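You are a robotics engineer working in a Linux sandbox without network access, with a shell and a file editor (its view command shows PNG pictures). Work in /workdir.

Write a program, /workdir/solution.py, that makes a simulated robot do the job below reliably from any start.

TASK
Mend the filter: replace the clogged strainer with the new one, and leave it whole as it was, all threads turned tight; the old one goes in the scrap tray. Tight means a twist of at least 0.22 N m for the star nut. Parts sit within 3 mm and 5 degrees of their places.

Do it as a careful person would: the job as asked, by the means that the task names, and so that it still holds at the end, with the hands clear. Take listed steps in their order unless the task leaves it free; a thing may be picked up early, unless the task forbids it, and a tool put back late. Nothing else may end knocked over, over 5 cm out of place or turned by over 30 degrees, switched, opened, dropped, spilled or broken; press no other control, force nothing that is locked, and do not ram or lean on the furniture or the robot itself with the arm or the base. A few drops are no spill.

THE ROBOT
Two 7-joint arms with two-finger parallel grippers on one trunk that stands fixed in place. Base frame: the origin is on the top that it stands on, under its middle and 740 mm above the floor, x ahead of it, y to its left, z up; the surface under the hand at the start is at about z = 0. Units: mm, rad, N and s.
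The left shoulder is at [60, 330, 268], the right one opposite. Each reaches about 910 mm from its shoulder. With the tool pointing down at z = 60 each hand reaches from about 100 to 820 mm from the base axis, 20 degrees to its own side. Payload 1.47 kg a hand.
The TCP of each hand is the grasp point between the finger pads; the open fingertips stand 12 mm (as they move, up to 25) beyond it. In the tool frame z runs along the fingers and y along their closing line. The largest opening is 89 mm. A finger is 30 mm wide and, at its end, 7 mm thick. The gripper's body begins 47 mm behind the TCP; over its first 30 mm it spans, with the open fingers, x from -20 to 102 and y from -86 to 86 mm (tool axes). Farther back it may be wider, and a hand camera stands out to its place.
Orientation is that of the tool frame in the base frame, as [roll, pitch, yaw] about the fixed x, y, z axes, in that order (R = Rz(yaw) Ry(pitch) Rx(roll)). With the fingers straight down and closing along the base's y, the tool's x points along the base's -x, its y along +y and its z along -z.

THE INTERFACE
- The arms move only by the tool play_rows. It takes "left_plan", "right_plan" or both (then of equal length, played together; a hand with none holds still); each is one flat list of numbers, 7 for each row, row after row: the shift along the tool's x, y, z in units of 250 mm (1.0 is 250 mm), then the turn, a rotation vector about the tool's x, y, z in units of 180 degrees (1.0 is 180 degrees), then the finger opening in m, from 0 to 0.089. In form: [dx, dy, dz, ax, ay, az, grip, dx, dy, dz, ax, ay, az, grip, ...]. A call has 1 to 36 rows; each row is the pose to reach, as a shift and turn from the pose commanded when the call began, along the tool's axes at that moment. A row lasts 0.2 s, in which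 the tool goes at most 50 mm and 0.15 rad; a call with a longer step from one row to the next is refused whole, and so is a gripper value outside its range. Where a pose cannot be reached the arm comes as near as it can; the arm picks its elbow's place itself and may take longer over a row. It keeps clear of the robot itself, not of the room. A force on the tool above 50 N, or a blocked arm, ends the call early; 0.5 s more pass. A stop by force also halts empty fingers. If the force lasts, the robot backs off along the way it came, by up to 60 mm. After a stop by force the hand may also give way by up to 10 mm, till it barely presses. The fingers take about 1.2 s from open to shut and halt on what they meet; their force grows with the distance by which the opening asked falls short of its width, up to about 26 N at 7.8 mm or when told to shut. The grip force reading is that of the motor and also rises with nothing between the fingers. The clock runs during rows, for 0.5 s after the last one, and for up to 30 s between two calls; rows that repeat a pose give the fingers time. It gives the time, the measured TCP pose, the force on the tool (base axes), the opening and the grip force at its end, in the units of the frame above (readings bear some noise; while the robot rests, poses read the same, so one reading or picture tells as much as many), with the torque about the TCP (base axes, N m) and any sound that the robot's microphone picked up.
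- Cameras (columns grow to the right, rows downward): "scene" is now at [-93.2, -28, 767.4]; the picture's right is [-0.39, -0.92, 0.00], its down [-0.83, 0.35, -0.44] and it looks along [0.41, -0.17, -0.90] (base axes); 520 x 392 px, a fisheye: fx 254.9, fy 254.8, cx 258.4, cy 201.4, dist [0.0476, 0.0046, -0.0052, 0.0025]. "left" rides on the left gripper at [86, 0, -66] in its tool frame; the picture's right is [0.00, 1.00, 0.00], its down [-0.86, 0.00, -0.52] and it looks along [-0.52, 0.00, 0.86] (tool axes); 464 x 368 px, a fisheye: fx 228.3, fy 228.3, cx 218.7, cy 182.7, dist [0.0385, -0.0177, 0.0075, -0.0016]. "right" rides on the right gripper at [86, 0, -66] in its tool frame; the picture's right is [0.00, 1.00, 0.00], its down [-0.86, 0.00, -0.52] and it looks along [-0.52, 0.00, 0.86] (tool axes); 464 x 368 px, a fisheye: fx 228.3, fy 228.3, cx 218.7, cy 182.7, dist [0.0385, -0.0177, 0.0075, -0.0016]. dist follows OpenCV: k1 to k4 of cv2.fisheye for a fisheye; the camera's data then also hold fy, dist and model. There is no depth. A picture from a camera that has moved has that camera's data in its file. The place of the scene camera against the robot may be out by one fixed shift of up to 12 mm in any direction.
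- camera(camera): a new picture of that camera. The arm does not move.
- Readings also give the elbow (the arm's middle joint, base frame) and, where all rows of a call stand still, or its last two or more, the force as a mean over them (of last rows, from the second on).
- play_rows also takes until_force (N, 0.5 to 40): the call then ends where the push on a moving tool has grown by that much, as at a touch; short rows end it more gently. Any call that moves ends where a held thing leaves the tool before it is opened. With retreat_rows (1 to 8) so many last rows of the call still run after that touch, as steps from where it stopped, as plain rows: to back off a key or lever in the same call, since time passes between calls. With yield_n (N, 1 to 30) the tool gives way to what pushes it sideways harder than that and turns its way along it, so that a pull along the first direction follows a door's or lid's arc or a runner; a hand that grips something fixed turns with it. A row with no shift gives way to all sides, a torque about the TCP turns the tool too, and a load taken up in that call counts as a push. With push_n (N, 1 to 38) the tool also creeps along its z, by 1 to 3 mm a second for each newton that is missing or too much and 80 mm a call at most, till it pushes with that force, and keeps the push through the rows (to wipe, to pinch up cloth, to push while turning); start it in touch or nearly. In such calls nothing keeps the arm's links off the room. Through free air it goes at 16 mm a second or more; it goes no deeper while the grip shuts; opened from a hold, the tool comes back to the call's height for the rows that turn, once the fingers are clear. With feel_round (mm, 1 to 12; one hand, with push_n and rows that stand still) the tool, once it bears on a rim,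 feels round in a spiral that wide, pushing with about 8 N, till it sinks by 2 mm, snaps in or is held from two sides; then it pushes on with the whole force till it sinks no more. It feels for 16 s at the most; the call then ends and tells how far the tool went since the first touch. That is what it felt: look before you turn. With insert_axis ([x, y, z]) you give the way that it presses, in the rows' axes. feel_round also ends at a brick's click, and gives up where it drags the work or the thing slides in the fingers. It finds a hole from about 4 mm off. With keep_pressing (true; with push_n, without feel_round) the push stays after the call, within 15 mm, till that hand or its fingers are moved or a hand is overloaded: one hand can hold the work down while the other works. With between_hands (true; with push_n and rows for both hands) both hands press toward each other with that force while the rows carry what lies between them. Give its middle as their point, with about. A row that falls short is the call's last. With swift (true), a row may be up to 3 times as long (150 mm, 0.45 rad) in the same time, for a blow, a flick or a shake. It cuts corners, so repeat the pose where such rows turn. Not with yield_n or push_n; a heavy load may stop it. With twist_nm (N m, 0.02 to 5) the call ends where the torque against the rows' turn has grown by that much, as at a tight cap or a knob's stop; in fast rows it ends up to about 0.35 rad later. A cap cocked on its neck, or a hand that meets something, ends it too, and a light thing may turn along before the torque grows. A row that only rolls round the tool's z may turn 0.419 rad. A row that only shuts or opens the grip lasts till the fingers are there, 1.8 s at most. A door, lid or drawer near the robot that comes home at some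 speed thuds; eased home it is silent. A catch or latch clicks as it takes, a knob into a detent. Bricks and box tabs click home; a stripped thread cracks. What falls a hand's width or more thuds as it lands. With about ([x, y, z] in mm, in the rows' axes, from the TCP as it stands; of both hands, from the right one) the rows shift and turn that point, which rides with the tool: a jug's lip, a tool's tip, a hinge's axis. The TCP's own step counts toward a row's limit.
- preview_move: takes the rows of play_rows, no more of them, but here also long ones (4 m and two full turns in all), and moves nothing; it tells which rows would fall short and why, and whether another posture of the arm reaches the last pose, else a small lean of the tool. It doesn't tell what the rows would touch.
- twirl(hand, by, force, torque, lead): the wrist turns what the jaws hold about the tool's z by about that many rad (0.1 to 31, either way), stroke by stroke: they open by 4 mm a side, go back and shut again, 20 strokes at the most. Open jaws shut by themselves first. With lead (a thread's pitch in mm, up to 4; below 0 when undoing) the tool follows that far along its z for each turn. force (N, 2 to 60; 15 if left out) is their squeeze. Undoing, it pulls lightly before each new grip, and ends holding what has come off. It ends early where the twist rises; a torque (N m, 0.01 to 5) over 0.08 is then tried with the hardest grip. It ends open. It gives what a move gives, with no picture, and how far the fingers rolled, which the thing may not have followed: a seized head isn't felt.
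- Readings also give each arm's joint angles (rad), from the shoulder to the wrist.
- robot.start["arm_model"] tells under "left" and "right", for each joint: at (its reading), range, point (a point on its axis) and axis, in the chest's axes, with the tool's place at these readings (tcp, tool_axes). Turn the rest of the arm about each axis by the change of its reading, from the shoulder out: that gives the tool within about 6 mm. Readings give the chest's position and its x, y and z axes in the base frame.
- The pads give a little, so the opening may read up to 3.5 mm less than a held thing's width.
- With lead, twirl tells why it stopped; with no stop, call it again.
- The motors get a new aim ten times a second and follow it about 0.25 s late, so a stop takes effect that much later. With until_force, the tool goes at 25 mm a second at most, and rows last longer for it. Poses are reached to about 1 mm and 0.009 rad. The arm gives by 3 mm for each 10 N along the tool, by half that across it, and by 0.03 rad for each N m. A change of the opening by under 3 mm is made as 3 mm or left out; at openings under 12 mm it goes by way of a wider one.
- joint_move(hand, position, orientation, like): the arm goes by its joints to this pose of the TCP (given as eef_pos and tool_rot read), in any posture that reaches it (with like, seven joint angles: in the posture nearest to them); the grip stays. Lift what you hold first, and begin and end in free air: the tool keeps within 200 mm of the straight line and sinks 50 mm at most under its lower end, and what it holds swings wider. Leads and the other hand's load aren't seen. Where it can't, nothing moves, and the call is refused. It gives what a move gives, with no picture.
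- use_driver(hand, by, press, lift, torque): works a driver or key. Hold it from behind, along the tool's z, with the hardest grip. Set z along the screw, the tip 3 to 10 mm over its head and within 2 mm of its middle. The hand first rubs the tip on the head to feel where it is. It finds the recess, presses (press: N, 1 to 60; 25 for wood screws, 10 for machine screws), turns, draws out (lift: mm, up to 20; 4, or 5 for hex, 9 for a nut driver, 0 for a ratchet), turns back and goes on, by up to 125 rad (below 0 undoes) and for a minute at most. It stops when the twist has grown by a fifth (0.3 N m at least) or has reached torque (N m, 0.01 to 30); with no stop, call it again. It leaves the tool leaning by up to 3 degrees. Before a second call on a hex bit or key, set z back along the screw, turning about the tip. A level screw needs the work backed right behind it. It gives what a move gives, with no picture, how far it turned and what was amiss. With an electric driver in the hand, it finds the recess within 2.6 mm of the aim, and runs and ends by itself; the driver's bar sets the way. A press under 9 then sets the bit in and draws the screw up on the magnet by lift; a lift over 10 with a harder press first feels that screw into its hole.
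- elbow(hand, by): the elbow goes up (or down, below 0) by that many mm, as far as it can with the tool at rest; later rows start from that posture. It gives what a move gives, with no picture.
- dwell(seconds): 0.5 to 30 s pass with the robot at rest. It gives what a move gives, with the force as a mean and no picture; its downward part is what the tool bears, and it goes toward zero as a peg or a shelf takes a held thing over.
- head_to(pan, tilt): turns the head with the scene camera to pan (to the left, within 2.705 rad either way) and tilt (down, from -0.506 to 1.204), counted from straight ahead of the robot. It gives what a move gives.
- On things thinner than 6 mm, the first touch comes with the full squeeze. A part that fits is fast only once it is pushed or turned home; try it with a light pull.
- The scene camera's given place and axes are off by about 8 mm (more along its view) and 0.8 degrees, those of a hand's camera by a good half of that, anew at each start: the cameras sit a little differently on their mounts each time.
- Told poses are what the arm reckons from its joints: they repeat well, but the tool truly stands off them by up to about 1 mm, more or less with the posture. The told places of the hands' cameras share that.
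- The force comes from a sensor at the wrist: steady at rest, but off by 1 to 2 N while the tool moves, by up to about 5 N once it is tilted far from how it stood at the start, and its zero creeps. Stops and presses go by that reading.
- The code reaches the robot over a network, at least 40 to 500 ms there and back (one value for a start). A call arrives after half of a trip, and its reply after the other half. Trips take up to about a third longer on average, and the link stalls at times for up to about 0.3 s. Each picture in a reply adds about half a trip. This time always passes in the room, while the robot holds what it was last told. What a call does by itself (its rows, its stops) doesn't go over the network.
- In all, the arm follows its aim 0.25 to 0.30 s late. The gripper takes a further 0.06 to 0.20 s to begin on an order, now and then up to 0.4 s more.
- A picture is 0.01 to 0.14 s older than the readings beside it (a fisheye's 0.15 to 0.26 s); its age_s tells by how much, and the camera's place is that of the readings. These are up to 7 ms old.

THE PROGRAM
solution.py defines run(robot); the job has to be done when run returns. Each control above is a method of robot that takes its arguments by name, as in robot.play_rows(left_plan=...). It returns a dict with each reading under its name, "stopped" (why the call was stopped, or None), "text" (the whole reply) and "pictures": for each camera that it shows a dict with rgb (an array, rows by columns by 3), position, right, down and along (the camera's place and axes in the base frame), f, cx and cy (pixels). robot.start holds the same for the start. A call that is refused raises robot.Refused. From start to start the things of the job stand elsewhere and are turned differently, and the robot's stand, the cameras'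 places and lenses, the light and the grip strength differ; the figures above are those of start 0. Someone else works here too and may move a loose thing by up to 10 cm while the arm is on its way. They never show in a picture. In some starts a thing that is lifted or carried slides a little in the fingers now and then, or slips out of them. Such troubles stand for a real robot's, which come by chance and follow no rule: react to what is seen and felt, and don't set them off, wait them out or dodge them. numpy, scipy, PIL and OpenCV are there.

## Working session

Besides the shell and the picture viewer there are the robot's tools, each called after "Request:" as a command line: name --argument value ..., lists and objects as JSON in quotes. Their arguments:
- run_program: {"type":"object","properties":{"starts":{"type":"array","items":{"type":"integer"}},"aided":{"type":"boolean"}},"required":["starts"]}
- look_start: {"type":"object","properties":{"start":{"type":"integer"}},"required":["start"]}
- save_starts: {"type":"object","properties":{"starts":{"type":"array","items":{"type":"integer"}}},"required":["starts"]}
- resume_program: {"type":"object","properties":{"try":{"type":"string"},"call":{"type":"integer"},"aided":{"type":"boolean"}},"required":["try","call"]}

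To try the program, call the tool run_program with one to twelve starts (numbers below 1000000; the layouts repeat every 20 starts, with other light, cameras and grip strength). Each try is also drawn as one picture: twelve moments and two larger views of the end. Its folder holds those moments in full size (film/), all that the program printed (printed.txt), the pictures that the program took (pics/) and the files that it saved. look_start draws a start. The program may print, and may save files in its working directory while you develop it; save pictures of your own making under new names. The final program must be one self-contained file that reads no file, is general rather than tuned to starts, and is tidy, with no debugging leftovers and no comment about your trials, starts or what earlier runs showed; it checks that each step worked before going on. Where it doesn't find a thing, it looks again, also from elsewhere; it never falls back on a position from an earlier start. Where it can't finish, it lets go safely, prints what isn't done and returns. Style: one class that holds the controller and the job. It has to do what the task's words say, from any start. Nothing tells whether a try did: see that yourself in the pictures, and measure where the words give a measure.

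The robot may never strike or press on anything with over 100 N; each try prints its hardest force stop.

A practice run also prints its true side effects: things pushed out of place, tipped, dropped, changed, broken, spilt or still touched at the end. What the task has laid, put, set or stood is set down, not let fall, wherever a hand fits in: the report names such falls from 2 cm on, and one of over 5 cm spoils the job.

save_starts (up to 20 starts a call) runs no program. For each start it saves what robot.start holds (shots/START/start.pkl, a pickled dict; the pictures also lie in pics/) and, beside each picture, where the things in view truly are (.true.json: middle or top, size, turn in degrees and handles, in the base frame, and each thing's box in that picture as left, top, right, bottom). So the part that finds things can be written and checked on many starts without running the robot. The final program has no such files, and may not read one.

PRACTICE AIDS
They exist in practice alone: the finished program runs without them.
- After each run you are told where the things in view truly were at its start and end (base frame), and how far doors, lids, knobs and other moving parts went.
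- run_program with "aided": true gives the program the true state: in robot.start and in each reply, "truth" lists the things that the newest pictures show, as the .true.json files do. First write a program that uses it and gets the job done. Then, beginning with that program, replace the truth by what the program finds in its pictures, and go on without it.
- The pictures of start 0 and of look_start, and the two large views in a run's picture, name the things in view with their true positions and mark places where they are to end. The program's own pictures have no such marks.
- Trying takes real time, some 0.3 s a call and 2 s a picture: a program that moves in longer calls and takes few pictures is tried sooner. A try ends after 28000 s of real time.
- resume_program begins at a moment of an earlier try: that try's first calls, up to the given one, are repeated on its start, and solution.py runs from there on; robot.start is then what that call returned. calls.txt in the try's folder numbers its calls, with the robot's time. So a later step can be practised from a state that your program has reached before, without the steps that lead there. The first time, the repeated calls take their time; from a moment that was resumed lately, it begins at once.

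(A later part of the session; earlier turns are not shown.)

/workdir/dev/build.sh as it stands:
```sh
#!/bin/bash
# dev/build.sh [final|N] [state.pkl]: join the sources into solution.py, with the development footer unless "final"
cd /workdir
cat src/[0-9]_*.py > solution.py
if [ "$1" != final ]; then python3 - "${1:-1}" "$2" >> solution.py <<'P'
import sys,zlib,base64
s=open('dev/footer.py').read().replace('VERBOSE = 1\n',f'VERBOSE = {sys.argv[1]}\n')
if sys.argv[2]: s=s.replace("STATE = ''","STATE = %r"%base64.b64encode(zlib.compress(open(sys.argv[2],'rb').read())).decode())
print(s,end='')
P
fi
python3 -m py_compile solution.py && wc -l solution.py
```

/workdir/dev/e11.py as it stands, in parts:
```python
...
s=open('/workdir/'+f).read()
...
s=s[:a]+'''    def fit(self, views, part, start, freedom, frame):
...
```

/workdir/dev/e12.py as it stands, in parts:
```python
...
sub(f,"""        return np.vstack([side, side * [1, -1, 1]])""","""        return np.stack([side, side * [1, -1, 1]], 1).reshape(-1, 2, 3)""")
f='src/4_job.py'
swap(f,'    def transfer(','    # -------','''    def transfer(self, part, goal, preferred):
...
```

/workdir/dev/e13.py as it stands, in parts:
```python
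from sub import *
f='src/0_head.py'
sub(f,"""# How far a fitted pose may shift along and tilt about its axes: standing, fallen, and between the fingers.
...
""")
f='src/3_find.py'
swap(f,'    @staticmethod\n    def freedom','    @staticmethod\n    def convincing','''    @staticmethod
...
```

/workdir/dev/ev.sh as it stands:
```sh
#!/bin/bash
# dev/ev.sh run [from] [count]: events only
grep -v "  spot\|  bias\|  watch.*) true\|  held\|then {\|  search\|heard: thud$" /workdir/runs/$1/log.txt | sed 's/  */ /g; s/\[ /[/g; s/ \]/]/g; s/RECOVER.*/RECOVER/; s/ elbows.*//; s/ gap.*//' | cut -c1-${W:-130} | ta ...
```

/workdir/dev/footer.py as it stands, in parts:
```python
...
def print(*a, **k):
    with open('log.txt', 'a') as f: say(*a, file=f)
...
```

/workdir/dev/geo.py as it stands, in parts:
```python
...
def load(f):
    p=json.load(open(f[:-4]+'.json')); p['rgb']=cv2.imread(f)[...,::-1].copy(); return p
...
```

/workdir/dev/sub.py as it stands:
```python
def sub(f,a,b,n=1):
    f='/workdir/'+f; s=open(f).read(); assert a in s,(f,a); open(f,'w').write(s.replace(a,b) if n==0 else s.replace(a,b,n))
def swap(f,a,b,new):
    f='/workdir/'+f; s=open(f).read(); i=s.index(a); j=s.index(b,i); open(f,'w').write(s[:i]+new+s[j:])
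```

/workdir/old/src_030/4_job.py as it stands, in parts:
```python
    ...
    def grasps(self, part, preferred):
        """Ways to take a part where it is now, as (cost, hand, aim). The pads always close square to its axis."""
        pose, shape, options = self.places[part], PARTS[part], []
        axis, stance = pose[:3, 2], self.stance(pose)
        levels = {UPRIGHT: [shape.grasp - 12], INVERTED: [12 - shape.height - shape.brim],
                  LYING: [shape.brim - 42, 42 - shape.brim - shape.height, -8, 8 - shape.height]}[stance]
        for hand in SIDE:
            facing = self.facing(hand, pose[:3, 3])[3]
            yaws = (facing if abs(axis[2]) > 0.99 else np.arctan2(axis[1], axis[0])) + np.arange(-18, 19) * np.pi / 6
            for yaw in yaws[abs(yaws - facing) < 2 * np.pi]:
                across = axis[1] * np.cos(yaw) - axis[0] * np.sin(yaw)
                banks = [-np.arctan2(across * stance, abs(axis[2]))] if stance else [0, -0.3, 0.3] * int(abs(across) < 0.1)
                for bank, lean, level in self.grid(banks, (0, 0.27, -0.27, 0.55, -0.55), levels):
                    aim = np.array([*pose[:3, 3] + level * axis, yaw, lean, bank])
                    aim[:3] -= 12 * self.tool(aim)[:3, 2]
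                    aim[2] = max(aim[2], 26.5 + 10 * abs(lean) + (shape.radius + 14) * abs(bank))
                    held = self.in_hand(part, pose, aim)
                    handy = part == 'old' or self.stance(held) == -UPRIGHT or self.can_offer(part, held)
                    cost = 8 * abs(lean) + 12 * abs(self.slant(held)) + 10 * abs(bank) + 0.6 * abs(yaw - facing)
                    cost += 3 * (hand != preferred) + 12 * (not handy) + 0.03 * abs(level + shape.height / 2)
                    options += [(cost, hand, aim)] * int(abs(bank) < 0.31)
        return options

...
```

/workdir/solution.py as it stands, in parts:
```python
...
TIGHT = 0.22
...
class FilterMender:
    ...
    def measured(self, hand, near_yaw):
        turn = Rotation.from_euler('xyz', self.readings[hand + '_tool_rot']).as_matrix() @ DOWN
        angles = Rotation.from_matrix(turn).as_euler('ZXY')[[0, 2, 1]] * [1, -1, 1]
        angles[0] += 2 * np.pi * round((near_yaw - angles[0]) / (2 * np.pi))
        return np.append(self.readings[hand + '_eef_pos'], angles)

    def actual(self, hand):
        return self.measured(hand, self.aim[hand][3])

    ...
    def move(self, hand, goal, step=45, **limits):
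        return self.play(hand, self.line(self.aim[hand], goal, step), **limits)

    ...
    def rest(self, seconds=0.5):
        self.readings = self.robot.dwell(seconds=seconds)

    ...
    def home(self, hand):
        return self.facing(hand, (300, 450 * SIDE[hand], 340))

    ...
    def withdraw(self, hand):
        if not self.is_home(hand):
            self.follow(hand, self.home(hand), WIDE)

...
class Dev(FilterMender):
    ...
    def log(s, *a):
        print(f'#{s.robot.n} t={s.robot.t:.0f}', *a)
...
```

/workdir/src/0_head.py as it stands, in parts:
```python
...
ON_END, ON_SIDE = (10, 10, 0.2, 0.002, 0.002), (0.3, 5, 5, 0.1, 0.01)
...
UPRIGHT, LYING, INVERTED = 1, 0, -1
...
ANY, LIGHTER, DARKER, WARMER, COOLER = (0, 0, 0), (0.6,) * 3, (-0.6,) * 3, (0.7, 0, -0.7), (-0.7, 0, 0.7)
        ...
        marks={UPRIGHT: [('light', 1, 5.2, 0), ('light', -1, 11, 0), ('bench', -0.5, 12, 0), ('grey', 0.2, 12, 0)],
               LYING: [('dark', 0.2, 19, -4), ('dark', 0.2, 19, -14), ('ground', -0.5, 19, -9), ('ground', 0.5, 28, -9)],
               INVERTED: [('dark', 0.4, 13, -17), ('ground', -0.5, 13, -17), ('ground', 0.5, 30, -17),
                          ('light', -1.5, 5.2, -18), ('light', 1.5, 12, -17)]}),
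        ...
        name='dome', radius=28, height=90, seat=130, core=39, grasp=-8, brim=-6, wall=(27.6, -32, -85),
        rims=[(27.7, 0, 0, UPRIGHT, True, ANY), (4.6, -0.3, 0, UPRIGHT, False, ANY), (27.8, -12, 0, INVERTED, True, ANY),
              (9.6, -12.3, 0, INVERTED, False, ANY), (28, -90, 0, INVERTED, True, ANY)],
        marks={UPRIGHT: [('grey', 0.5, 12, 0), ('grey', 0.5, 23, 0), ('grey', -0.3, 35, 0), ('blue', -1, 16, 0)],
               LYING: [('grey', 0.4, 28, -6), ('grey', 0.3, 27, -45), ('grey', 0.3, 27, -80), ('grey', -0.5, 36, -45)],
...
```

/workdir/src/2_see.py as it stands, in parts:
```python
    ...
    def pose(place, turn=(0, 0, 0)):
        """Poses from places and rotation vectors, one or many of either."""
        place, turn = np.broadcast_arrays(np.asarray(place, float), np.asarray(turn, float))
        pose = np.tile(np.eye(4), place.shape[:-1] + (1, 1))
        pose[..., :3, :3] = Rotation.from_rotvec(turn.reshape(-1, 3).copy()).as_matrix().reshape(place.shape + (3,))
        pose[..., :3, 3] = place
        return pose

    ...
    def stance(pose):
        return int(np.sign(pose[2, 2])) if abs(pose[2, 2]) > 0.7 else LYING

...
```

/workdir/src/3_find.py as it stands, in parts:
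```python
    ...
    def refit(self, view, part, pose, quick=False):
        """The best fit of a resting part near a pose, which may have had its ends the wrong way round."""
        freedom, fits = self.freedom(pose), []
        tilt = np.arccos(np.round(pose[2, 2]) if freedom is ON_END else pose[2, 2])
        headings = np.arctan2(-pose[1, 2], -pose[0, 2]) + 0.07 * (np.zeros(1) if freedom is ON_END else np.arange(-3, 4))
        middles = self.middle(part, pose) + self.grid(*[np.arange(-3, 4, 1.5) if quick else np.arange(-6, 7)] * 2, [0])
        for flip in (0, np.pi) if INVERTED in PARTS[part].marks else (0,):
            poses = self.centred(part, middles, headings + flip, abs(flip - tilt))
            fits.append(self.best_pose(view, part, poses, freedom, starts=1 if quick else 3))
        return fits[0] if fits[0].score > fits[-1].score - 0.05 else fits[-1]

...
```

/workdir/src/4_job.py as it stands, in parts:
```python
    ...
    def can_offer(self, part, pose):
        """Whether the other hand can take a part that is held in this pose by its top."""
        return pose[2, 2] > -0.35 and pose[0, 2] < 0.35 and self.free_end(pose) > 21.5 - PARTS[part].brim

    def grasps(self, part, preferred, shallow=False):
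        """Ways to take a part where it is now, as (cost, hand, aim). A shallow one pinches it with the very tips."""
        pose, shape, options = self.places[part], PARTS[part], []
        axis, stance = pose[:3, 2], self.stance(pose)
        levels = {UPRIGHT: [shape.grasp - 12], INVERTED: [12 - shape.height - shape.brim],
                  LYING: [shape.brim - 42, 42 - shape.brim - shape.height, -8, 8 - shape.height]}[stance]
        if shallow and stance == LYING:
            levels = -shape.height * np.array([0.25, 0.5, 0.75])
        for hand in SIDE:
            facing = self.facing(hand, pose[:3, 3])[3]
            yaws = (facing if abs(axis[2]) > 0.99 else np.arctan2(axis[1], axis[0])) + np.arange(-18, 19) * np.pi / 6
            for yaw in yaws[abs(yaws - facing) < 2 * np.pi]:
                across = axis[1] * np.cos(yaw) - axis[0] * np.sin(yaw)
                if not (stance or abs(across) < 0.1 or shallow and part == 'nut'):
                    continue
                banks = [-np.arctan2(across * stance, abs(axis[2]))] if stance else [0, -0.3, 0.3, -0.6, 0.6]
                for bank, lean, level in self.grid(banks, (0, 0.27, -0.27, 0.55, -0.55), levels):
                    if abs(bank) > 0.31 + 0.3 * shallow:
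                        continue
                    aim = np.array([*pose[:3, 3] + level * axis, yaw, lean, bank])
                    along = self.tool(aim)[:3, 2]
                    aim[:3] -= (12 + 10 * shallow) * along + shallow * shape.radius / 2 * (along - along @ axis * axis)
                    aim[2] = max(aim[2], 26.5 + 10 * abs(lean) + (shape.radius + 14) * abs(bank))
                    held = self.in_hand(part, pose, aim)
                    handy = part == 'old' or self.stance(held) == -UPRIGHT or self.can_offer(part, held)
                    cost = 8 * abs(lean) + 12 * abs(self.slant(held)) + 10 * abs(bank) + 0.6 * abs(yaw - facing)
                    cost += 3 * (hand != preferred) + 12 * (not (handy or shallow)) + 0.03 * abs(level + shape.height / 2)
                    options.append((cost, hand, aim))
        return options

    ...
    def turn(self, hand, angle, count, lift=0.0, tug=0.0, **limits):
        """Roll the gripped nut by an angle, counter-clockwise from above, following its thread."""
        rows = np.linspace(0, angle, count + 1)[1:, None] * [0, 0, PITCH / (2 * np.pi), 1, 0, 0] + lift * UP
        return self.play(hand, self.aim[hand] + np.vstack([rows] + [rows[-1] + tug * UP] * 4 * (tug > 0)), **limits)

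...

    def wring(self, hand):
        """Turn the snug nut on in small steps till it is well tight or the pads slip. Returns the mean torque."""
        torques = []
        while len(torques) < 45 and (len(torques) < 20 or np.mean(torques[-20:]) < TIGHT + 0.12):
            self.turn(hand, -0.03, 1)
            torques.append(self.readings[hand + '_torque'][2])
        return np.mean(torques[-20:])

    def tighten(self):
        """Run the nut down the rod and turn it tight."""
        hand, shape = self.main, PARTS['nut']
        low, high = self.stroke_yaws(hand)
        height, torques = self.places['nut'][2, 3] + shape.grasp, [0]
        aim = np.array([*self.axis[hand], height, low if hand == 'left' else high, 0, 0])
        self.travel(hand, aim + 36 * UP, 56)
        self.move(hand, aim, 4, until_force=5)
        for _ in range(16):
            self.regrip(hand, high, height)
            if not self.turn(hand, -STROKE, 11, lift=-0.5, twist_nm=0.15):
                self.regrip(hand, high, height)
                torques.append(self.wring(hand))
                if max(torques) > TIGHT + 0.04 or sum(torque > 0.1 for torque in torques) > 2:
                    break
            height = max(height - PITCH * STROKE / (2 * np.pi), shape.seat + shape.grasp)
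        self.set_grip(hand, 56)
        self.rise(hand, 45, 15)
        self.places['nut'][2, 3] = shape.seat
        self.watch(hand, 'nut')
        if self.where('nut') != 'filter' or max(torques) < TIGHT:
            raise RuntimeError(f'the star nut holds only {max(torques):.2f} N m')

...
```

```bash
cd /workdir/dev && sleep 240; python3 - <<'E'
from sub import *
sub('src/0_head.py',"""               LYING: [('dark', 0.2, 19, -4), ('dark', 0.2, 19, -14), ('ground', -0.5, 19, -9), ('ground', 0.5, 28, -9)],""",
"""               LYING: [('dark', 0.2, 19, -4), ('dark', 0.2, 19, -14), ('ground', -0.5, 19, -9),
                       ('ground', 0.5, 28, -9)],""")
sub('src/0_head.py',"""        rims=[(27.7, 0, 0, UPRIGHT, True, ANY), (4.6, -0.3, 0, UPRIGHT, False, ANY), (27.8, -12, 0, INVERTED, True, ANY),
              (9.6, -12.3, 0, INVERTED, False, ANY), (28, -90, 0, INVERTED, True, ANY)],""",
"""        rims=[(27.7, 0, 0, UPRIGHT, True, ANY), (4.6, -0.3, 0, UPRIGHT, False, ANY),
              (27.8, -12, 0, INVERTED, True, ANY), (9.6, -12.3, 0, INVERTED, False, ANY),
              (28, -90, 0, INVERTED, True, ANY)],""")
sub('src/3_find.py',"0.07 * (np.zeros(1) if freedom is ON_END else np.arange(-3, 4))","(np.zeros(1) if freedom is ON_END else 0.07 * np.arange(-3, 4))")
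sub('src/3_find.py',"""        headings = np.arctan2(-pose[1, 2], -pose[0, 2]) + (np.zeros(1) if freedom is ON_END else 0.07 * np.arange(-3, 4))
""","""        swings = np.zeros(1) if freedom is ON_END else 0.07 * np.arange(-3, 4)
        headings = np.arctan2(-pose[1, 2], -pose[0, 2]) + swings
""")
sub('src/4_job.py',"""                    handy = part == 'old' or self.stance(held) == -UPRIGHT or self.can_offer(part, held)
""","""                    handy = shallow or part == 'old' or self.stance(held) == -UPRIGHT or self.can_offer(part, held)
""")
sub('src/4_job.py',"12 * (not (handy or shallow))","12 * (not handy)")
E
cd ..; awk 'length>120{print FILENAME": "FNR": "length": "$0}' src/*.py; sleep 200; cat /tmp/t16.txt | cut -c1-170
```

```text
15 nut [121. 137.] 9.0 0 | [3, 3] [2, 2]F2/t0/0.85/0.51 [1, 1]F2/t0/0.93/0.42 [1, 1]F1/t0/0.92/0.43 [1, 1]F1/t0/0.93/0.57 15s
15 dome [-38.  87.] 31.0 94 | [2, 12] [3, 3]F2/t92/0.60/0.75 [12, 3]F1/t92/0.61/0.75 [2, 3]F1/t92/0.86/0.75 [4, 2]F1/t93/0.87/0.74 19s
15 new [-103.   11.] 19.0 90 | [1, 1] [1]F1/t90/0.60/0.81 [1, 1]F1/t90/0.70/0.69 [1, 0]F1/t90/0.78/0.99 [1, 1]F1/t90/0.80/1.00 17s
15 old [-157. -183.] 19.0 90 | [1, 1] [] [1, 1]F1/t90/0.81/1.13 [1, 1]F1/t90/0.82/1.13 [0, 1]F1/t90/0.82/1.13 13s
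16 nut [-1968.   182.] -720.0 90 | [2168, 2168] [] [] [] [2224, 2217] 23s
16 dome [-11.  19.] 133.0 38 | [57, 130] [389, 50] [55] []F1/t38/0.91/0.93 []F1/t38/0.90/0.90 25s
17 nut [-143.  -30.] 9.0 180 | [2, 2] [1, 1]F2/t180/0.70/0.84 [15, 2]F2/t180/0.76/0.95 [17, 1]F2/t180/0.83/0.74 [2, 2]F2/t180/0.83/0.74 19s
17 dome [30. -5.] 138.0 47 | [59, 98] [322] [] []F0/t47/0.84/0.50 []F0/t47/0.84/0.68 24s
18 nut [ 33. -26.] 164.0 0 | [215, 215] [229, 229]F229/t180/0.67/0.92 [230, 230]F230/t180/0.75/0.67 [230, 230]F230/t180/0.70/1.07 [230, 230]F230/t180/0.70/1.07 15s
18 dome [135. 167.] 28.0 90 | [] [4, 53] [3, 3]F5/t90/0.58/0.60 [220] [2, 2]F2/t90/0.66/0.94 21s
18 new [183. 110.] 36.0 54 | [] [] [] [] [] 24s
18 old [77. 96.] 19.0 90 | [3, 2] [1, 1]F1/t90/0.61/0.75 [0, 0]F1/t90/0.87/0.95 [1, 1]F1/t89/0.88/0.85 [1, 1]F1/t89/0.88/0.85 14s
19 nut [-23. -18.] 164.0 0 | [399, 391] [] [] [318, 318] [] 24s
20 nut [146.  94.] 9.0 0 | [1, 1] [1, 1]F1/t0/0.89/0.41 [1, 1]F1/t0/0.96/0.36 [1, 1]F1/t0/0.95/0.45 [2, 2]F1/t0/0.93/0.45 20s
20 dome [ 39. 119.] 28.0 90 | [2, 2] [1, 1]F2/t89/0.62/0.94 [2, 2]F2/t89/0.63/0.78 [2, 2]F1/t89/0.69/0.92 [2, 2]F2/t89/0.74/0.93 21s
20 new [-1862.   153.] -721.0 90 | [] [] [] [] [] 26s
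20 old [-70. 258.] 19.0 90 | [1, 1] [0, 192] [192] [1, 1]F0/t90/0.76/1.11 [] 20s
21 nut [82. 17.] 19.0 90 | [179, 189] [163, 13] [2, 11] [13, 8] [1, 1]F1/t89/0.70/0.60 22s
21 dome [   8. -113.] 28.0 90 | [2, 2] [1, 1]F2/t89/0.82/1.00 [1, 1]F1/t90/0.78/0.98 [0, 1]F1/t90/0.79/1.00 [1, 1]F1/t89/0.84/1.00 22s
21 new [-72. 134.] 19.0 90 | [9, 8] [] [3, 3]F2/t91/0.73/0.67 [1, 2]F2/t91/0.75/0.66 [1, 1]F2/t91/0.77/0.79 19s
21 old [  37. -108.] 18.0 90 | [2] [2, 18] [1, 1]F1/t90/0.86/1.20 [2, 2]F1/t90/0.87/1.20 [2, 2]F1/t90/0.87/1.20 15s
22 nut [-80.  27.] 9.0 0 | [1, 1] [0, 0]F0/t0/0.93/0.47 [243, 243] [1, 1]F1/t0/0.82/0.66 [0, 0]F1/t0/0.86/0.63 19s
```

```bash
cd /workdir && dev/build.sh 1 && mkdir -p old/src_033 && cp src/* old/src_033/
```

```text
1435 solution.py
```

Request:
run_program --starts '[100,101,102,103,104,105,106,107,108,109]'

```text
start 100: the program ran to its end; ended at 587 s after 337 calls; force stops 0; side effects: none; picture: runs/033_start100/film.png
truly, at the start (base frame, mm): strainer middle [101.0, 130.0, 36.0], turned -90.0 degrees; filter dome middle [240.0, 50.0, 85.0], turned -90.0 degrees; star nut middle [240.0, 50.0, 139.0], turned -90.0 degrees; clogged strainer middle [240.0, 50.0, 76.0], turned -90.0 degrees; scrap top [270.0, -310.0, 4.0], turned -90.0 degrees; leaflet middle [512.0, 32.0, 133.0], turned -89.0 degrees; scrap tray middle [270.0, -310.0, 18.0], turned -90.0 degrees
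truly, at the end (base frame, mm): strainer middle [240.0, 50.0, 76.0], turned -90.0 degrees; filter dome middle [239.0, 50.0, 85.0], turned -89.0 degrees; star nut middle [240.0, 50.0, 139.0], turned -119.0 degrees; clogged strainer middle [270.0, -305.0, 40.0], turned -106.0 degrees; scrap top [270.0, -310.0, 4.0], turned -90.0 degrees; scrap tray middle [270.0, -310.0, 18.0], turned -90.0 degrees; parts tub middle [550.0, 500.0, 35.0], turned -3.0 degrees

start 101: the program ran to its end; ended at 726 s after 352 calls; force stops 0; side effects: none; picture: runs/033_start101/film.png
truly, at the start (base frame, mm): strainer middle [233.0, 225.0, 36.0], turned 27.0 degrees; filter dome middle [290.0, 100.0, 85.0], turned -90.0 degrees; star nut middle [290.0, 100.0, 139.0], turned -90.0 degrees; clogged strainer middle [290.0, 100.0, 76.0], turned -90.0 degrees; scrap top [320.0, -260.0, 4.0], turned -90.0 degrees; leaflet middle [485.0, 185.0, 133.0], turned -94.0 degrees; scrap tray middle [320.0, -260.0, 18.0], turned -90.0 degrees
truly, at the end (base frame, mm): strainer middle [290.0, 100.0, 76.0], turned 26.0 degrees; filter dome middle [291.0, 100.0, 85.0], turned -93.0 degrees; star nut middle [290.0, 100.0, 139.0], turned -111.0 degrees; clogged strainer middle [331.0, -254.0, 40.0], turned -89.0 degrees; scrap top [320.0, -260.0, 4.0], turned -90.0 degrees; scrap tray middle [320.0, -260.0, 18.0], turned -90.0 degrees; leaflet middle [485.0, 185.0, 133.0], turned -94.0 degrees; parts tub middle [600.0, 550.0, 35.0], turned -3.0 degrees

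start 102: the program ran to its end; ended at 571 s after 327 calls; force stops 0; side effects: none; picture: runs/033_start102/film.png
truly, at the start (base frame, mm): strainer middle [292.0, 219.0, 36.0], turned -58.0 degrees; filter dome middle [290.0, 100.0, 85.0], turned -90.0 degrees; star nut middle [290.0, 100.0, 139.0], turned -90.0 degrees; clogged strainer middle [290.0, 100.0, 76.0], turned -90.0 degrees; scrap top [320.0, -260.0, 4.0], turned -90.0 degrees; leaflet middle [548.0, 149.0, 133.0], turned -95.0 degrees; scrap tray middle [320.0, -260.0, 18.0], turned -90.0 degrees
truly, at the end (base frame, mm): strainer middle [289.0, 100.0, 76.0], turned -58.0 degrees; filter dome middle [289.0, 100.0, 85.0], turned -90.0 degrees; star nut middle [290.0, 100.0, 139.0], turned -117.0 degrees; clogged strainer middle [322.0, -259.0, 40.0], turned -98.0 degrees; scrap top [320.0, -260.0, 4.0], turned -90.0 degrees; scrap tray middle [320.0, -260.0, 18.0], turned -90.0 degrees

start 103: the program ran to its end; ended at 681 s after 398 calls; force stops 0; side effects: none; picture: runs/033_start103/film.png
truly, at the start (base frame, mm): strainer middle [228.0, 285.0, 36.0], turned -179.0 degrees; filter dome middle [290.0, 200.0, 85.0], turned -90.0 degrees; star nut middle [290.0, 200.0, 139.0], turned -90.0 degrees; clogged strainer middle [290.0, 200.0, 76.0], turned -90.0 degrees; scrap top [320.0, -160.0, 4.0], turned -90.0 degrees; leaflet middle [490.0, 242.0, 133.0], turned -81.0 degrees; scrap tray middle [320.0, -160.0, 18.0], turned -90.0 degrees
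truly, at the end (base frame, mm): strainer middle [290.0, 200.0, 76.0], turned 143.0 degrees; filter dome middle [289.0, 200.0, 85.0], turned -91.0 degrees; star nut middle [290.0, 200.0, 139.0], turned -131.0 degrees; clogged strainer middle [326.0, -159.0, 40.0], turned -61.0 degrees; scrap top [320.0, -160.0, 4.0], turned -90.0 degrees; leaflet middle [490.0, 242.0, 133.0], turned -81.0 degrees; scrap tray middle [320.0, -160.0, 18.0], turned -90.0 degrees

start 104: the program ran to its end; ended at 878 s after 440 calls; force stops 0; side effects: none; picture: runs/033_start104/film.png
truly, at the start (base frame, mm): strainer middle [151.0, 225.0, 36.0], turned 145.0 degrees; filter dome middle [290.0, 50.0, 85.0], turned -90.0 degrees; star nut middle [290.0, 50.0, 139.0], turned -90.0 degrees; clogged strainer middle [290.0, 50.0, 76.0], turned -90.0 degrees; scrap top [320.0, -310.0, 4.0], turned -90.0 degrees; leaflet middle [532.0, 19.0, 133.0], turned -74.0 degrees; scrap tray middle [320.0, -310.0, 18.0], turned -90.0 degrees
truly, at the end (base frame, mm): strainer middle [290.0, 51.0, 76.0], turned 65.0 degrees; filter dome middle [289.0, 50.0, 85.0], turned -89.0 degrees; star nut middle [290.0, 50.0, 139.0], turned -124.0 degrees; clogged strainer middle [324.0, -295.0, 40.0], turned -118.0 degrees; scrap top [320.0, -310.0, 4.0], turned -90.0 degrees; scrap tray middle [320.0, -310.0, 18.0], turned -90.0 degrees; parts tub middle [600.0, 500.0, 35.0], turned -3.0 degrees

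start 105: the program ran to its end; ended at 661 s after 341 calls; force stops 0; side effects: none; picture: runs/033_start105/film.png
truly, at the start (base frame, mm): strainer middle [185.0, 99.0, 36.0], turned -51.0 degrees; filter dome middle [240.0, 200.0, 85.0], turned -90.0 degrees; star nut middle [240.0, 200.0, 139.0], turned -90.0 degrees; clogged strainer middle [240.0, 200.0, 76.0], turned -90.0 degrees; scrap top [270.0, -160.0, 4.0], turned -90.0 degrees; leaflet middle [425.0, 229.0, 133.0], turned -84.0 degrees; scrap tray middle [270.0, -160.0, 18.0], turned -90.0 degrees
truly, at the end (base frame, mm): strainer middle [240.0, 199.0, 76.0], turned -50.0 degrees; filter dome middle [239.0, 200.0, 85.0], turned -86.0 degrees; star nut middle [240.0, 200.0, 139.0], turned -118.0 degrees; clogged strainer middle [268.0, -152.0, 40.0], turned -89.0 degrees; scrap top [270.0, -160.0, 4.0], turned -90.0 degrees; leaflet middle [425.0, 229.0, 133.0], turned -84.0 degrees; scrap tray middle [270.0, -160.0, 18.0], turned -90.0 degrees

start 106: the program ran to its end; ended at 614 s after 353 calls; force stops 0; side effects: none; picture: runs/033_start106/film.png
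truly, at the start (base frame, mm): strainer middle [370.0, 62.0, 36.0], turned -60.0 degrees; filter dome middle [290.0, 100.0, 85.0], turned -90.0 degrees; star nut middle [290.0, 100.0, 139.0], turned -90.0 degrees; clogged strainer middle [290.0, 100.0, 76.0], turned -90.0 degrees; scrap top [320.0, -260.0, 4.0], turned -90.0 degrees; leaflet middle [551.0, 172.0, 133.0], turned -85.0 degrees; scrap tray middle [320.0, -260.0, 18.0], turned -90.0 degrees
truly, at the end (base frame, mm): strainer middle [289.0, 100.0, 76.0], turned 180.0 degrees; filter dome middle [290.0, 100.0, 85.0], turned -93.0 degrees; star nut middle [290.0, 100.0, 139.0], turned -149.0 degrees; clogged strainer middle [332.0, -254.0, 40.0], turned -98.0 degrees; scrap top [320.0, -260.0, 4.0], turned -90.0 degrees; scrap tray middle [320.0, -260.0, 18.0], turned -90.0 degrees; parts tub middle [600.0, 550.0, 35.0], turned -3.0 degrees

start 107: the program ran to its end; ended at 806 s after 475 calls; force stops 0; side effects: none; picture: runs/033_start107/film.png
truly, at the start (base frame, mm): strainer middle [254.0, 355.0, 36.0], turned 79.0 degrees; filter dome middle [240.0, 200.0, 85.0], turned -90.0 degrees; star nut middle [240.0, 200.0, 139.0], turned -90.0 degrees; clogged strainer middle [240.0, 200.0, 76.0], turned -90.0 degrees; scrap top [270.0, -160.0, 4.0], turned -90.0 degrees; leaflet middle [448.0, 192.0, 133.0], turned -81.0 degrees; parts tub middle [550.0, 650.0, 35.0], turned -3.0 degrees
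truly, at the end (base frame, mm): strainer middle [239.0, 200.0, 76.0], turned 68.0 degrees; filter dome middle [240.0, 199.0, 85.0], turned 165.0 degrees; star nut middle [240.0, 200.0, 139.0], turned -132.0 degrees; clogged strainer middle [270.0, -160.0, 40.0], turned -97.0 degrees; scrap top [270.0, -167.0, 4.0], turned -91.0 degrees; leaflet middle [448.0, 192.0, 133.0], turned -81.0 degrees; scrap tray middle [270.0, -167.0, 18.0], turned -91.0 degrees

start 108: the program ran to its end; ended at 594 s after 328 calls; force stops 0; side effects: none; picture: runs/033_start108/film.png
truly, at the start (base frame, mm): strainer middle [247.0, 309.0, 36.0], turned 20.0 degrees; filter dome middle [290.0, 50.0, 85.0], turned -90.0 degrees; star nut middle [290.0, 50.0, 139.0], turned -90.0 degrees; clogged strainer middle [290.0, 50.0, 76.0], turned -90.0 degrees; scrap top [320.0, -310.0, 4.0], turned -90.0 degrees; leaflet middle [546.0, -2.0, 133.0], turned -80.0 degrees; scrap tray middle [320.0, -310.0, 18.0], turned -90.0 degrees
truly, at the end (base frame, mm): strainer middle [290.0, 50.0, 76.0], turned 4.0 degrees; filter dome middle [291.0, 50.0, 85.0], turned -90.0 degrees; star nut middle [290.0, 50.0, 139.0], turned -174.0 degrees; clogged strainer middle [318.0, -306.0, 40.0], turned -108.0 degrees; scrap top [320.0, -310.0, 4.0], turned -90.0 degrees; scrap tray middle [320.0, -310.0, 18.0], turned -90.0 degrees; parts tub middle [600.0, 500.0, 35.0], turned -3.0 degrees

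start 109: the program ran to its end; ended at 690 s after 337 calls; force stops 0; side effects: none; picture: runs/033_start109/film.png
truly, at the start (base frame, mm): strainer middle [319.0, 186.0, 36.0], turned -100.0 degrees; filter dome middle [290.0, 50.0, 85.0], turned -90.0 degrees; star nut middle [290.0, 50.0, 139.0], turned -90.0 degrees; clogged strainer middle [290.0, 50.0, 76.0], turned -90.0 degrees; scrap top [320.0, -310.0, 4.0], turned -90.0 degrees; leaflet middle [542.0, -53.0, 133.0], turned -98.0 degrees; scrap tray middle [320.0, -310.0, 18.0], turned -90.0 degrees
truly, at the end (base frame, mm): strainer middle [290.0, 50.0, 76.0], turned -101.0 degrees; filter dome middle [290.0, 50.0, 85.0], turned -90.0 degrees; star nut middle [290.0, 50.0, 139.0], turned -132.0 degrees; clogged strainer middle [328.0, -316.0, 40.0], turned -110.0 degrees; scrap top [320.0, -310.0, 4.0], turned -90.0 degrees; scrap tray middle [320.0, -310.0, 18.0], turned -90.0 degrees; parts tub middle [600.0, 500.0, 35.0], turned -3.0 degrees
```

```bash
cd /workdir; for i in 100 101 102 103 104 105 106 107 108 109; do echo "== $i"; grep -h "wring\|Trying\|Gave\|mended\|not clear\|HAND OVER\|DRAG\|LOW ELBOW\|heard\|thread\|None *(" runs/033_start$i/log.txt | sed 's/  */ /g' | cut -c1-150; done; cat runs/033_start107/printed.txt
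```

```text
== 100
#273 t=443 thread False False None
#284 t=463 thread True True None
#331 t=576 wring 0.520 20 None None 28.1
The filter is mended.
The hands are not clear: the left hand was stopped: out of reach.
== 101
 #119 t=257.9 stopped: stopped in row 27 (left hand): the held thing left the tool; the commanded pose is now the measured one | heard: thud
Trying again: the star nut slipped out of the fingers.
#287 t=560 thread False False None
#298 t=582 thread True True None
#346 t=713 wring 0.362 21 None None 27.4
The filter is mended.
== 102
#274 t=445 thread False True None
#321 t=560 wring 0.465 20 None None 28.2
The filter is mended.
== 103
Trying again: the clogged strainer slipped out of the fingers.
#275 t=457 watch dome l None (0.06, -0.0) true None
#344 t=553 thread False True None
#391 t=668 wring 0.488 20 None None 27.9
The filter is mended.
 #397 LOW ELBOW left [43.1, 622.0, 325.1] [297.7, 449.8, 340.7]
== 104
Trying again: the new strainer slipped out of the fingers.
#298 t=557 HAND OVER
#387 t=736 thread False True None
#434 t=865 wring 0.507 20 None None 27.9
The filter is mended.
 #440 LOW ELBOW left [107.9, 622.9, 286.1] [291.7, 450.5, 340.9]
The hands are not clear: the left hand was stopped: out of reach.
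== 105
#277 t=497 thread False False None
#288 t=522 thread True True None
#335 t=649 wring 0.452 20 None None 27.3
The filter is mended.
== 106
#263 t=437 watch nut l None (0.12, -0.33) true None
#300 t=487 thread False True None
#347 t=603 wring 0.484 20 None None 27.6
The filter is mended.
== 107
 #71 LOW ELBOW right [47.0, -621.9, 324.0] [300.1, -450.1, 340.2]
Trying again: the dome slipped out of the fingers.
#172 t=287 DRAG dome None None
#204 t=353 HAND OVER
Trying again: the new strainer slipped out of the fingers.
#422 t=683 thread False True None
#469 t=794 wring 0.460 20 None None 28.1
The filter is mended.
== 108
#275 t=461 thread False True None
#322 t=583 wring 0.354 20 None None 28.3
The filter is mended.
== 109
#273 t=516 thread False False None
#284 t=550 thread True True None
#331 t=676 wring 0.488 20 None None 28.1
The filter is mended.
```

View /workdir/runs/033_start107/film.png

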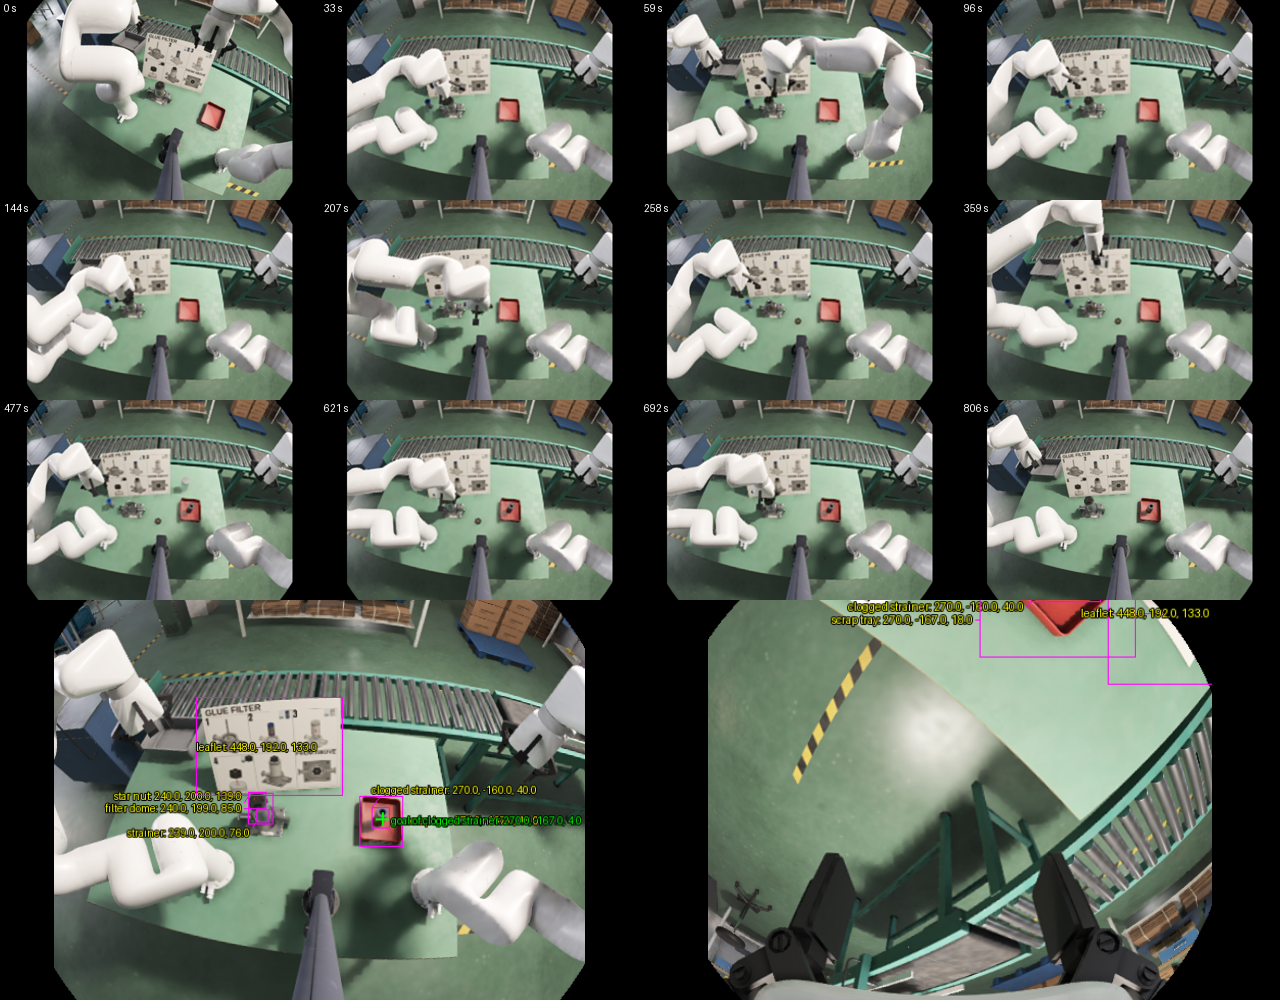

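```bash
cd /workdir && python3 - <<'E'
import glob,pickle,numpy as np
np.set_printoptions(precision=2,suppress=True,linewidth=200)
for f in sorted(glob.glob('runs/033_start10*/wring_*.pkl')):
    t=np.array([r[:4] for r in pickle.load(open(f,'rb'))]); print(f[14:17],t[:,2])
E
tail -8 runs/033_start100/calls.txt; tail -7 runs/033_start100/log.txt | cut -c1-200; W=200 dev/ev.sh 033_start107 12 30
```

```text
100 [0.69 0.63 0.64 0.66 0.63 0.69 0.59 0.59 0.59 0.54 0.43 0.53 0.38 0.43 0.41 0.38 0.35 0.26 0.43 0.56]
101 [0.03 0.05 0.12 0.12 0.05 0.15 0.14 0.34 0.29 0.4  0.43 0.22 0.46 0.6  0.34 0.66 0.66 0.62 0.59 0.43 0.57]
102 [0.62 0.63 0.53 0.56 0.51 0.52 0.42 0.39 0.45 0.42 0.39 0.35 0.31 0.29 0.18 0.15 0.48 0.58 0.76 0.75]
103 [0.37 0.3  0.21 0.18 0.44 0.57 0.67 0.6  0.61 0.72 0.68 0.68 0.61 0.51 0.56 0.53 0.51 0.49 0.18 0.34]
104 [0.44 0.57 0.64 0.67 0.69 0.78 0.7  0.63 0.57 0.57 0.54 0.54 0.34 0.42 0.44 0.41 0.36 0.25 0.32 0.26]
105 [0.62 0.68 0.69 0.54 0.6  0.54 0.55 0.5  0.46 0.42 0.4  0.37 0.34 0.25 0.29 0.25 0.17 0.34 0.47 0.55]
106 [0.59 0.51 0.69 0.63 0.69 0.66 0.56 0.58 0.56 0.5  0.5  0.41 0.27 0.39 0.31 0.31 0.19 0.19 0.49 0.66]
107 [0.29 0.21 0.29 0.35 0.24 0.37 0.3  0.48 0.66 0.39 0.5  0.77 0.65 0.64 0.57 0.56 0.57 0.44 0.51 0.42]
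108 [ 0.   -0.01  0.05  0.17  0.21  0.05  0.2   0.24  0.34  0.33  0.32  0.48  0.46  0.52  0.6   0.57  0.4   0.72  0.75  0.68]
109 [0.19 0.35 0.34 0.38 0.48 0.4  0.54 0.54 0.54 0.62 0.67 0.6  0.62 0.57 0.62 0.56 0.57 0.23 0.48 0.46]
330 575.0 s play_rows
331 575.9 s play_rows
332 577.4 s play_rows
333 578.8 s play_rows
334 579.9 s dwell
335 580.2 s camera
336 582.0 s play_rows
337 586.5 s play_rows
#288 t=468 TIGHTEN
   #310 t=553.5 stopped: stopped in row 5 (left hand): the torque grew by the amount asked; the commanded pose is now the measured one | 
#331 t=576   wring 0.520 20 None None 28.1
#335 t=580   watch nut l [239.38  50.63 139.01] 0.0 (0.8, 0.94) true None
The filter is mended.
The hands are not clear: the left hand was stopped: out of reach.
#337 t=586 END {'nut': None, 'dome': None, 'new': None, 'old': None}
#128 t=218 choose left [239.63 199.37 122. 0. 0. -0.]
#142 t=237 hold dome [0.1 -0.46 -7.48] [0.09 0.23] mid [239.9 198.79 84.98] true None
#144 t=243 choose left [280.09 30.64 88.52 0. -0. 0.]
 #145 t=245.2 stopped: stopped in row 3 (left hand): the held thing left the tool; the commanded pose is now the measured one | 
Trying again: the dome slipped out of the fingers.
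#145 t=245 RECOVER
#156 t=260 FOUND new [253.3 353.9 35.9] 0.0 0.69 1.0 true None
#164 t=273 FOUND dome [357.5 10.4 27.5] 89.6 0.72 0.59 true None
#172 t=287 FOUND nut [178.8 29. 9.] 0.0 0.96 0.36 true None
#172 t=287 choose None None
#172 t=287 DRAG dome None None
#173 t=287 choose left [337.46 6.92 57.21 1.74 0. -0.6]
#180 t=310 dragged None None
#189 t=324 FOUND dome [291.4 10.4 27.4] 89.4 0.7 0.63 true None
#190 t=324 choose left [290.88 13.35 39.37 4.89 0. 0.]
#203 t=350 hold dome [-47.18 -0.4 11.68] [-57.29 -0.14] mid [291.81 10.87 27.85] true None
#204 t=353 HAND OVER
#220 t=384 handed dome [0.36 -0.49 -6.34] [0. 0.23] mid [350.21 -83.05 306.14] true None
#223 t=392 choose right [440.36 -129.33 89.66 0. -0. 0.]
#234 t=408 TRANSFER old tray right
#235 t=408 choose right [239.63 199.37 112. 0. 0. -0.]
#250 t=428 hold old [0.56 -0.97 0.11] [-0.01 0.04] mid [239.94 197.96 75.79] true None
#252 t=434 choose right [269.56 -161. 82.11 0. 0. 0.]
#266 t=452 TRANSFER new filter left
#267 t=452 choose left [253.31 353.89 71.93 0.52 0. -0.]
#280 t=470 hold new [1.13 -0.03 0.16] [-0.24 0.09] mid [254.23 354.71 35.74] true None
#282 t=471 choose left [240.76 199.45 221.16 0. 0. 0.]
 #283 t=472.7 stopped: stopped in row 3 (left hand): the held thing left the tool; the commanded pose is now the measured one | 
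Trying again: the new strainer slipped out of the fingers.
#283 t=473 RECOVER
```

```bash
cd /workdir && python3 - <<'E'
import glob,pickle,numpy as np
np.set_printoptions(precision=2,suppress=True,linewidth=250)
for f in sorted(glob.glob('runs/0[23]*/wring_*.pkl'))[:-10][-9:]:
    t=np.array([r[:5] for r in pickle.load(open(f,'rb'))]); print(f[5:16],t[:,2]); print('   ',t[:,4].astype(int))
E
grep -il "crack" runs/*/log.txt runs/*/printed.txt | head
```

```text
024_start10 [0.17 0.24 0.23 0.32 0.36 0.37 0.32 0.31 0.28 0.22 0.19 0.45 0.47 0.5  0.49 0.59 0.61 0.57 0.59 0.63]
    [171 169 168 166 166 165 165 164 164 164 164 163 162 161 160 158 157 156 155 154]
024_start11 [0.25 0.29 0.46 0.44 0.41 0.37 0.31 0.32 0.27 0.22 0.   0.05 0.47 0.54 0.52 0.44 0.41 0.41 0.7  0.75]
    [166 165 163 162 162 162 162 162 162 162 162 162 162 161 159 158 157 156 155 154]
024_start12 [0.21 0.15 0.18 0.32 0.38 0.44 0.37 0.35 0.31 0.25 0.24 0.44 0.46 0.57 0.42 0.5  0.55 0.67 0.65 0.73]
    [110 109 108 106 105 104 104 104 103 103 103 103 102 100  99  98  97  96  95  93]
024_start3/ [ 0.01  0.15  0.16  0.25  0.19  0.27  0.26  0.25  0.16 -0.05  0.35  0.21  0.3   0.23  0.21  0.28  0.55  0.56  0.66  0.59  0.6   0.54  0.49]
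    [172 171 169 168 167 166 166 166 166 166 165 164 163 162 160 159 158 156 155 154 153 153 153]
024_start5/ [0.19 0.17 0.22 0.2  0.1  0.27 0.25 0.13 0.16 0.34 0.32 0.41 0.48 0.48 0.38 0.61 0.68 0.67 0.66 0.63]
    [173 171 170 169 168 168 168 168 168 167 166 164 163 162 160 160 158 157 156 156]
024_start7/ [0.39 0.36 0.32 0.2  0.15 0.14 0.49 0.59 0.56 0.66 0.8  0.69 0.78 0.73 0.72 0.64 0.51 0.51 0.5  0.48]
    [173 173 173 172 172 172 172 172 171 170 168 167 166 165 164 164 164 164 164 164]
024_start8/ [0.03 0.12 0.24 0.13 0.26 0.35 0.31 0.28 0.38 0.29 0.5  0.56 0.58 0.61 0.59 0.67 0.65 0.57 0.61 0.58]
    [147 146 145 145 144 143 142 141 140 138 137 136 135 133 132 131 131 130 130 130]
029_start28 [ 0.01 -0.05  0.    0.11  0.21  0.25  0.21  0.25  0.32  0.25  0.24  0.18  0.36  0.24  0.43  0.43  0.54  0.51  0.56  0.66  0.7   0.74]
    [111 109 108 106 105 103 102 101 101 101 101 101 101  99  98  97  95  95  93  92  91  90]
030_start30 [0.18 0.29 0.32 0.33 0.33 0.24 0.23 0.46 0.53 0.55 0.62 0.6  0.59 0.62 0.75 0.68 0.62 0.54 0.54 0.52]
    [123 122 120 119 117 116 114 113 112 111 109 108 107 106 105 105 105 105 105 104]
```

```bash
cd /workdir/dev && python3 - <<'E'
from sub import *
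swap('src/4_job.py','    def wring(self','    def tighten(self','''    def wring(self, hand):
        """Turn the snug nut on in small steps till it is well tight or the pads slip. Returns the twist it bore."""
        torques, twist = [0] * 6, 0
        while len(torques) < 50 and twist < TIGHT + 0.16:
            self.turn(hand, -0.03, 1)
            torques.append(self.readings[hand + '_torque'][2])
            twist = max(twist, np.mean(torques[-6:]))
        return twist

''')
E
cat > x6.py <<'E'


def trial(s):
    s.aim['left'] = s.measured('left', 3.0); s.log(s.aim['left'], s.readings['left_joint angles'], s.readings['left_elbow'])
    try: s.withdraw('left')
    except InterruptedError as e: s.log(e)
    s.log(s.home('left'), s.actual('left'), s.readings['text'])
    s.rest(1); s.log(s.actual('left'), s.readings['left_joint angles'])
    s.move('left', s.home('left')); s.log(s.actual('left'), s.readings['left_joint angles'])
Dev.trial = trial
E
cd .. && dev/build.sh 2 runs/033_start100/state_288.pkl && cat dev/x6.py >> solution.py
```

```text
1436 solution.py
```

Request:
resume_program --try "033_start100" --call 336

```text
start 100: the program ran to its end; ended at 589 s after 3 calls; force stops 0; side effects: none; picture: runs/034_start100/film.png
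truly, at the start (base frame, mm): strainer middle [101.0, 130.0, 36.0], turned -90.0 degrees; filter dome middle [240.0, 50.0, 85.0], turned -90.0 degrees; star nut middle [240.0, 50.0, 139.0], turned -90.0 degrees; clogged strainer middle [240.0, 50.0, 76.0], turned -90.0 degrees; scrap top [270.0, -310.0, 4.0], turned -90.0 degrees; leaflet middle [512.0, 32.0, 133.0], turned -89.0 degrees; scrap tray middle [270.0, -310.0, 18.0], turned -90.0 degrees
truly, at the end (base frame, mm): strainer middle [240.0, 50.0, 76.0], turned -90.0 degrees; filter dome middle [239.0, 50.0, 85.0], turned -89.0 degrees; star nut middle [240.0, 50.0, 139.0], turned -119.0 degrees; clogged strainer middle [270.0, -305.0, 40.0], turned -106.0 degrees; scrap top [270.0, -310.0, 4.0], turned -90.0 degrees; scrap tray middle [270.0, -310.0, 18.0], turned -90.0 degrees; parts tub middle [550.0, 500.0, 35.0], turned -3.0 degrees
```

```bash
cd /workdir && cat runs/034_start100/log.txt | cut -c1-260; python3 - <<'E'
import pickle,glob
s=pickle.load(open(glob.glob('/workdir/shots/*/start.pkl')[0],'rb'))
m=s['arm_model']['left']
print([j['range'] for j in (m['joints'] if 'joints' in m else m) if isinstance(j,dict)] or m)
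E
```

```text
#0 t=0 [239.6   50.1  203.2    3.42  -0.    -0.  ] [0.538, -0.489, 0.424, 2.536, 0.222, 1.068, 1.089] [-32.9, 360.0, 549.0]
#1 t=587 [300.   450.   340.     0.86   0.     0.  ] [301.3  451.1  337.7    0.86  -0.    -0.  ] t: 586.6
left_eef_pos: [301.3, 451.1, 337.7]
left_tool_rot: [-3.137, -0.004, -2.281]
left_force: [0.8, 0.1, 0.0]
left_torque: [0.01, 0.12, -0.01]
left_finger_gap: 88.8
left_grasp_force: 0.1
left_joint angles: [0.89, -1.166, -0.668, 2.265, -0.635, 1.873, -1.913]
left_elbow: [-73.9, 547.0, 422.1]
right_eef_pos: [300.2, -449.8, 340.1]
right_tool_rot: [-3.136, 0.0, 2.283]
right_force: [-0.2, 0.4, -0.2]
right_torque: [-0.04, -0.02, 0.01]
right_finger_gap: 88.8
right_grasp_force: 0.1
right_joint angles: [0.756, -1.066, -0.637, 2.274, -0.567, 1.803, -2.011]
right_elbow: [-90.2, -515.1, 446.0]
left joints allow a turn about the tool's z of: [1.92, -6.283]
chest position: [-0.2, 0.1, 268.0]
chest axes: [[1.0, 0.0, 0.0], [0.0, 1.0, 0.0], [0.0, 0.0, 1.0]]
head pan, tilt: [0.101, 1.098]
#2 t=588 [301.4  450.7  337.4    0.86  -0.    -0.  ] [0.888, -1.162, -0.667, 2.267, -0.635, 1.873, -1.909]
#3 t=589 [301.6  449.6  338.2    0.86  -0.    -0.  ] [0.89, -1.161, -0.665, 2.265, -0.632, 1.873, -1.908]
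#3 t=589 END {'nut': None, 'dome': None, 'new': None, 'old': None}
{'at': [-0.84788, -0.6442, 0.31154, 2.06996, 0.18658, 1.68965, 2.56773], 'range': [[-3.05433, 3.05433], [-2.02458, 2.05949], [-3.05433, 3.05433], [-0.05236, 3.15905], [-3.05433, 3.05433], [-1.65806, 3.10669], [-3.05433, 3.05433]], 'point': [[60.0, 330.0, 0.0], [60.0, 330.0, 0.0], [-56.4, 198.0, 234.3], [-17.9, 217.4, 264.3], [267.9, 384.8, 380.7], [267.9, 384.8, 380.7], [331.8, 426.1, 283.8]], 'axis': [[0.0, 0.0, -1.0], [-0.7498, 0.6616, 0.0], [0.3974, 0.4504, -0.7995], [-0.5516, 0.8135, 0.1841], [-0.8341, -0.5386, -0.1191], [-0.5424, 0.8401, -0.0001], [-0.0005, -0.0002, 1.0]], 'slides': [False, False, False, False, False, False, False], 'tcp': [331.9, 426.1, 134.0], 'tool_axes': [[-1.0, 0.0005, -0.0005], [0.0005, 1.0, 0.0002], [0.0005, 0.0002, -1.0]]}
```

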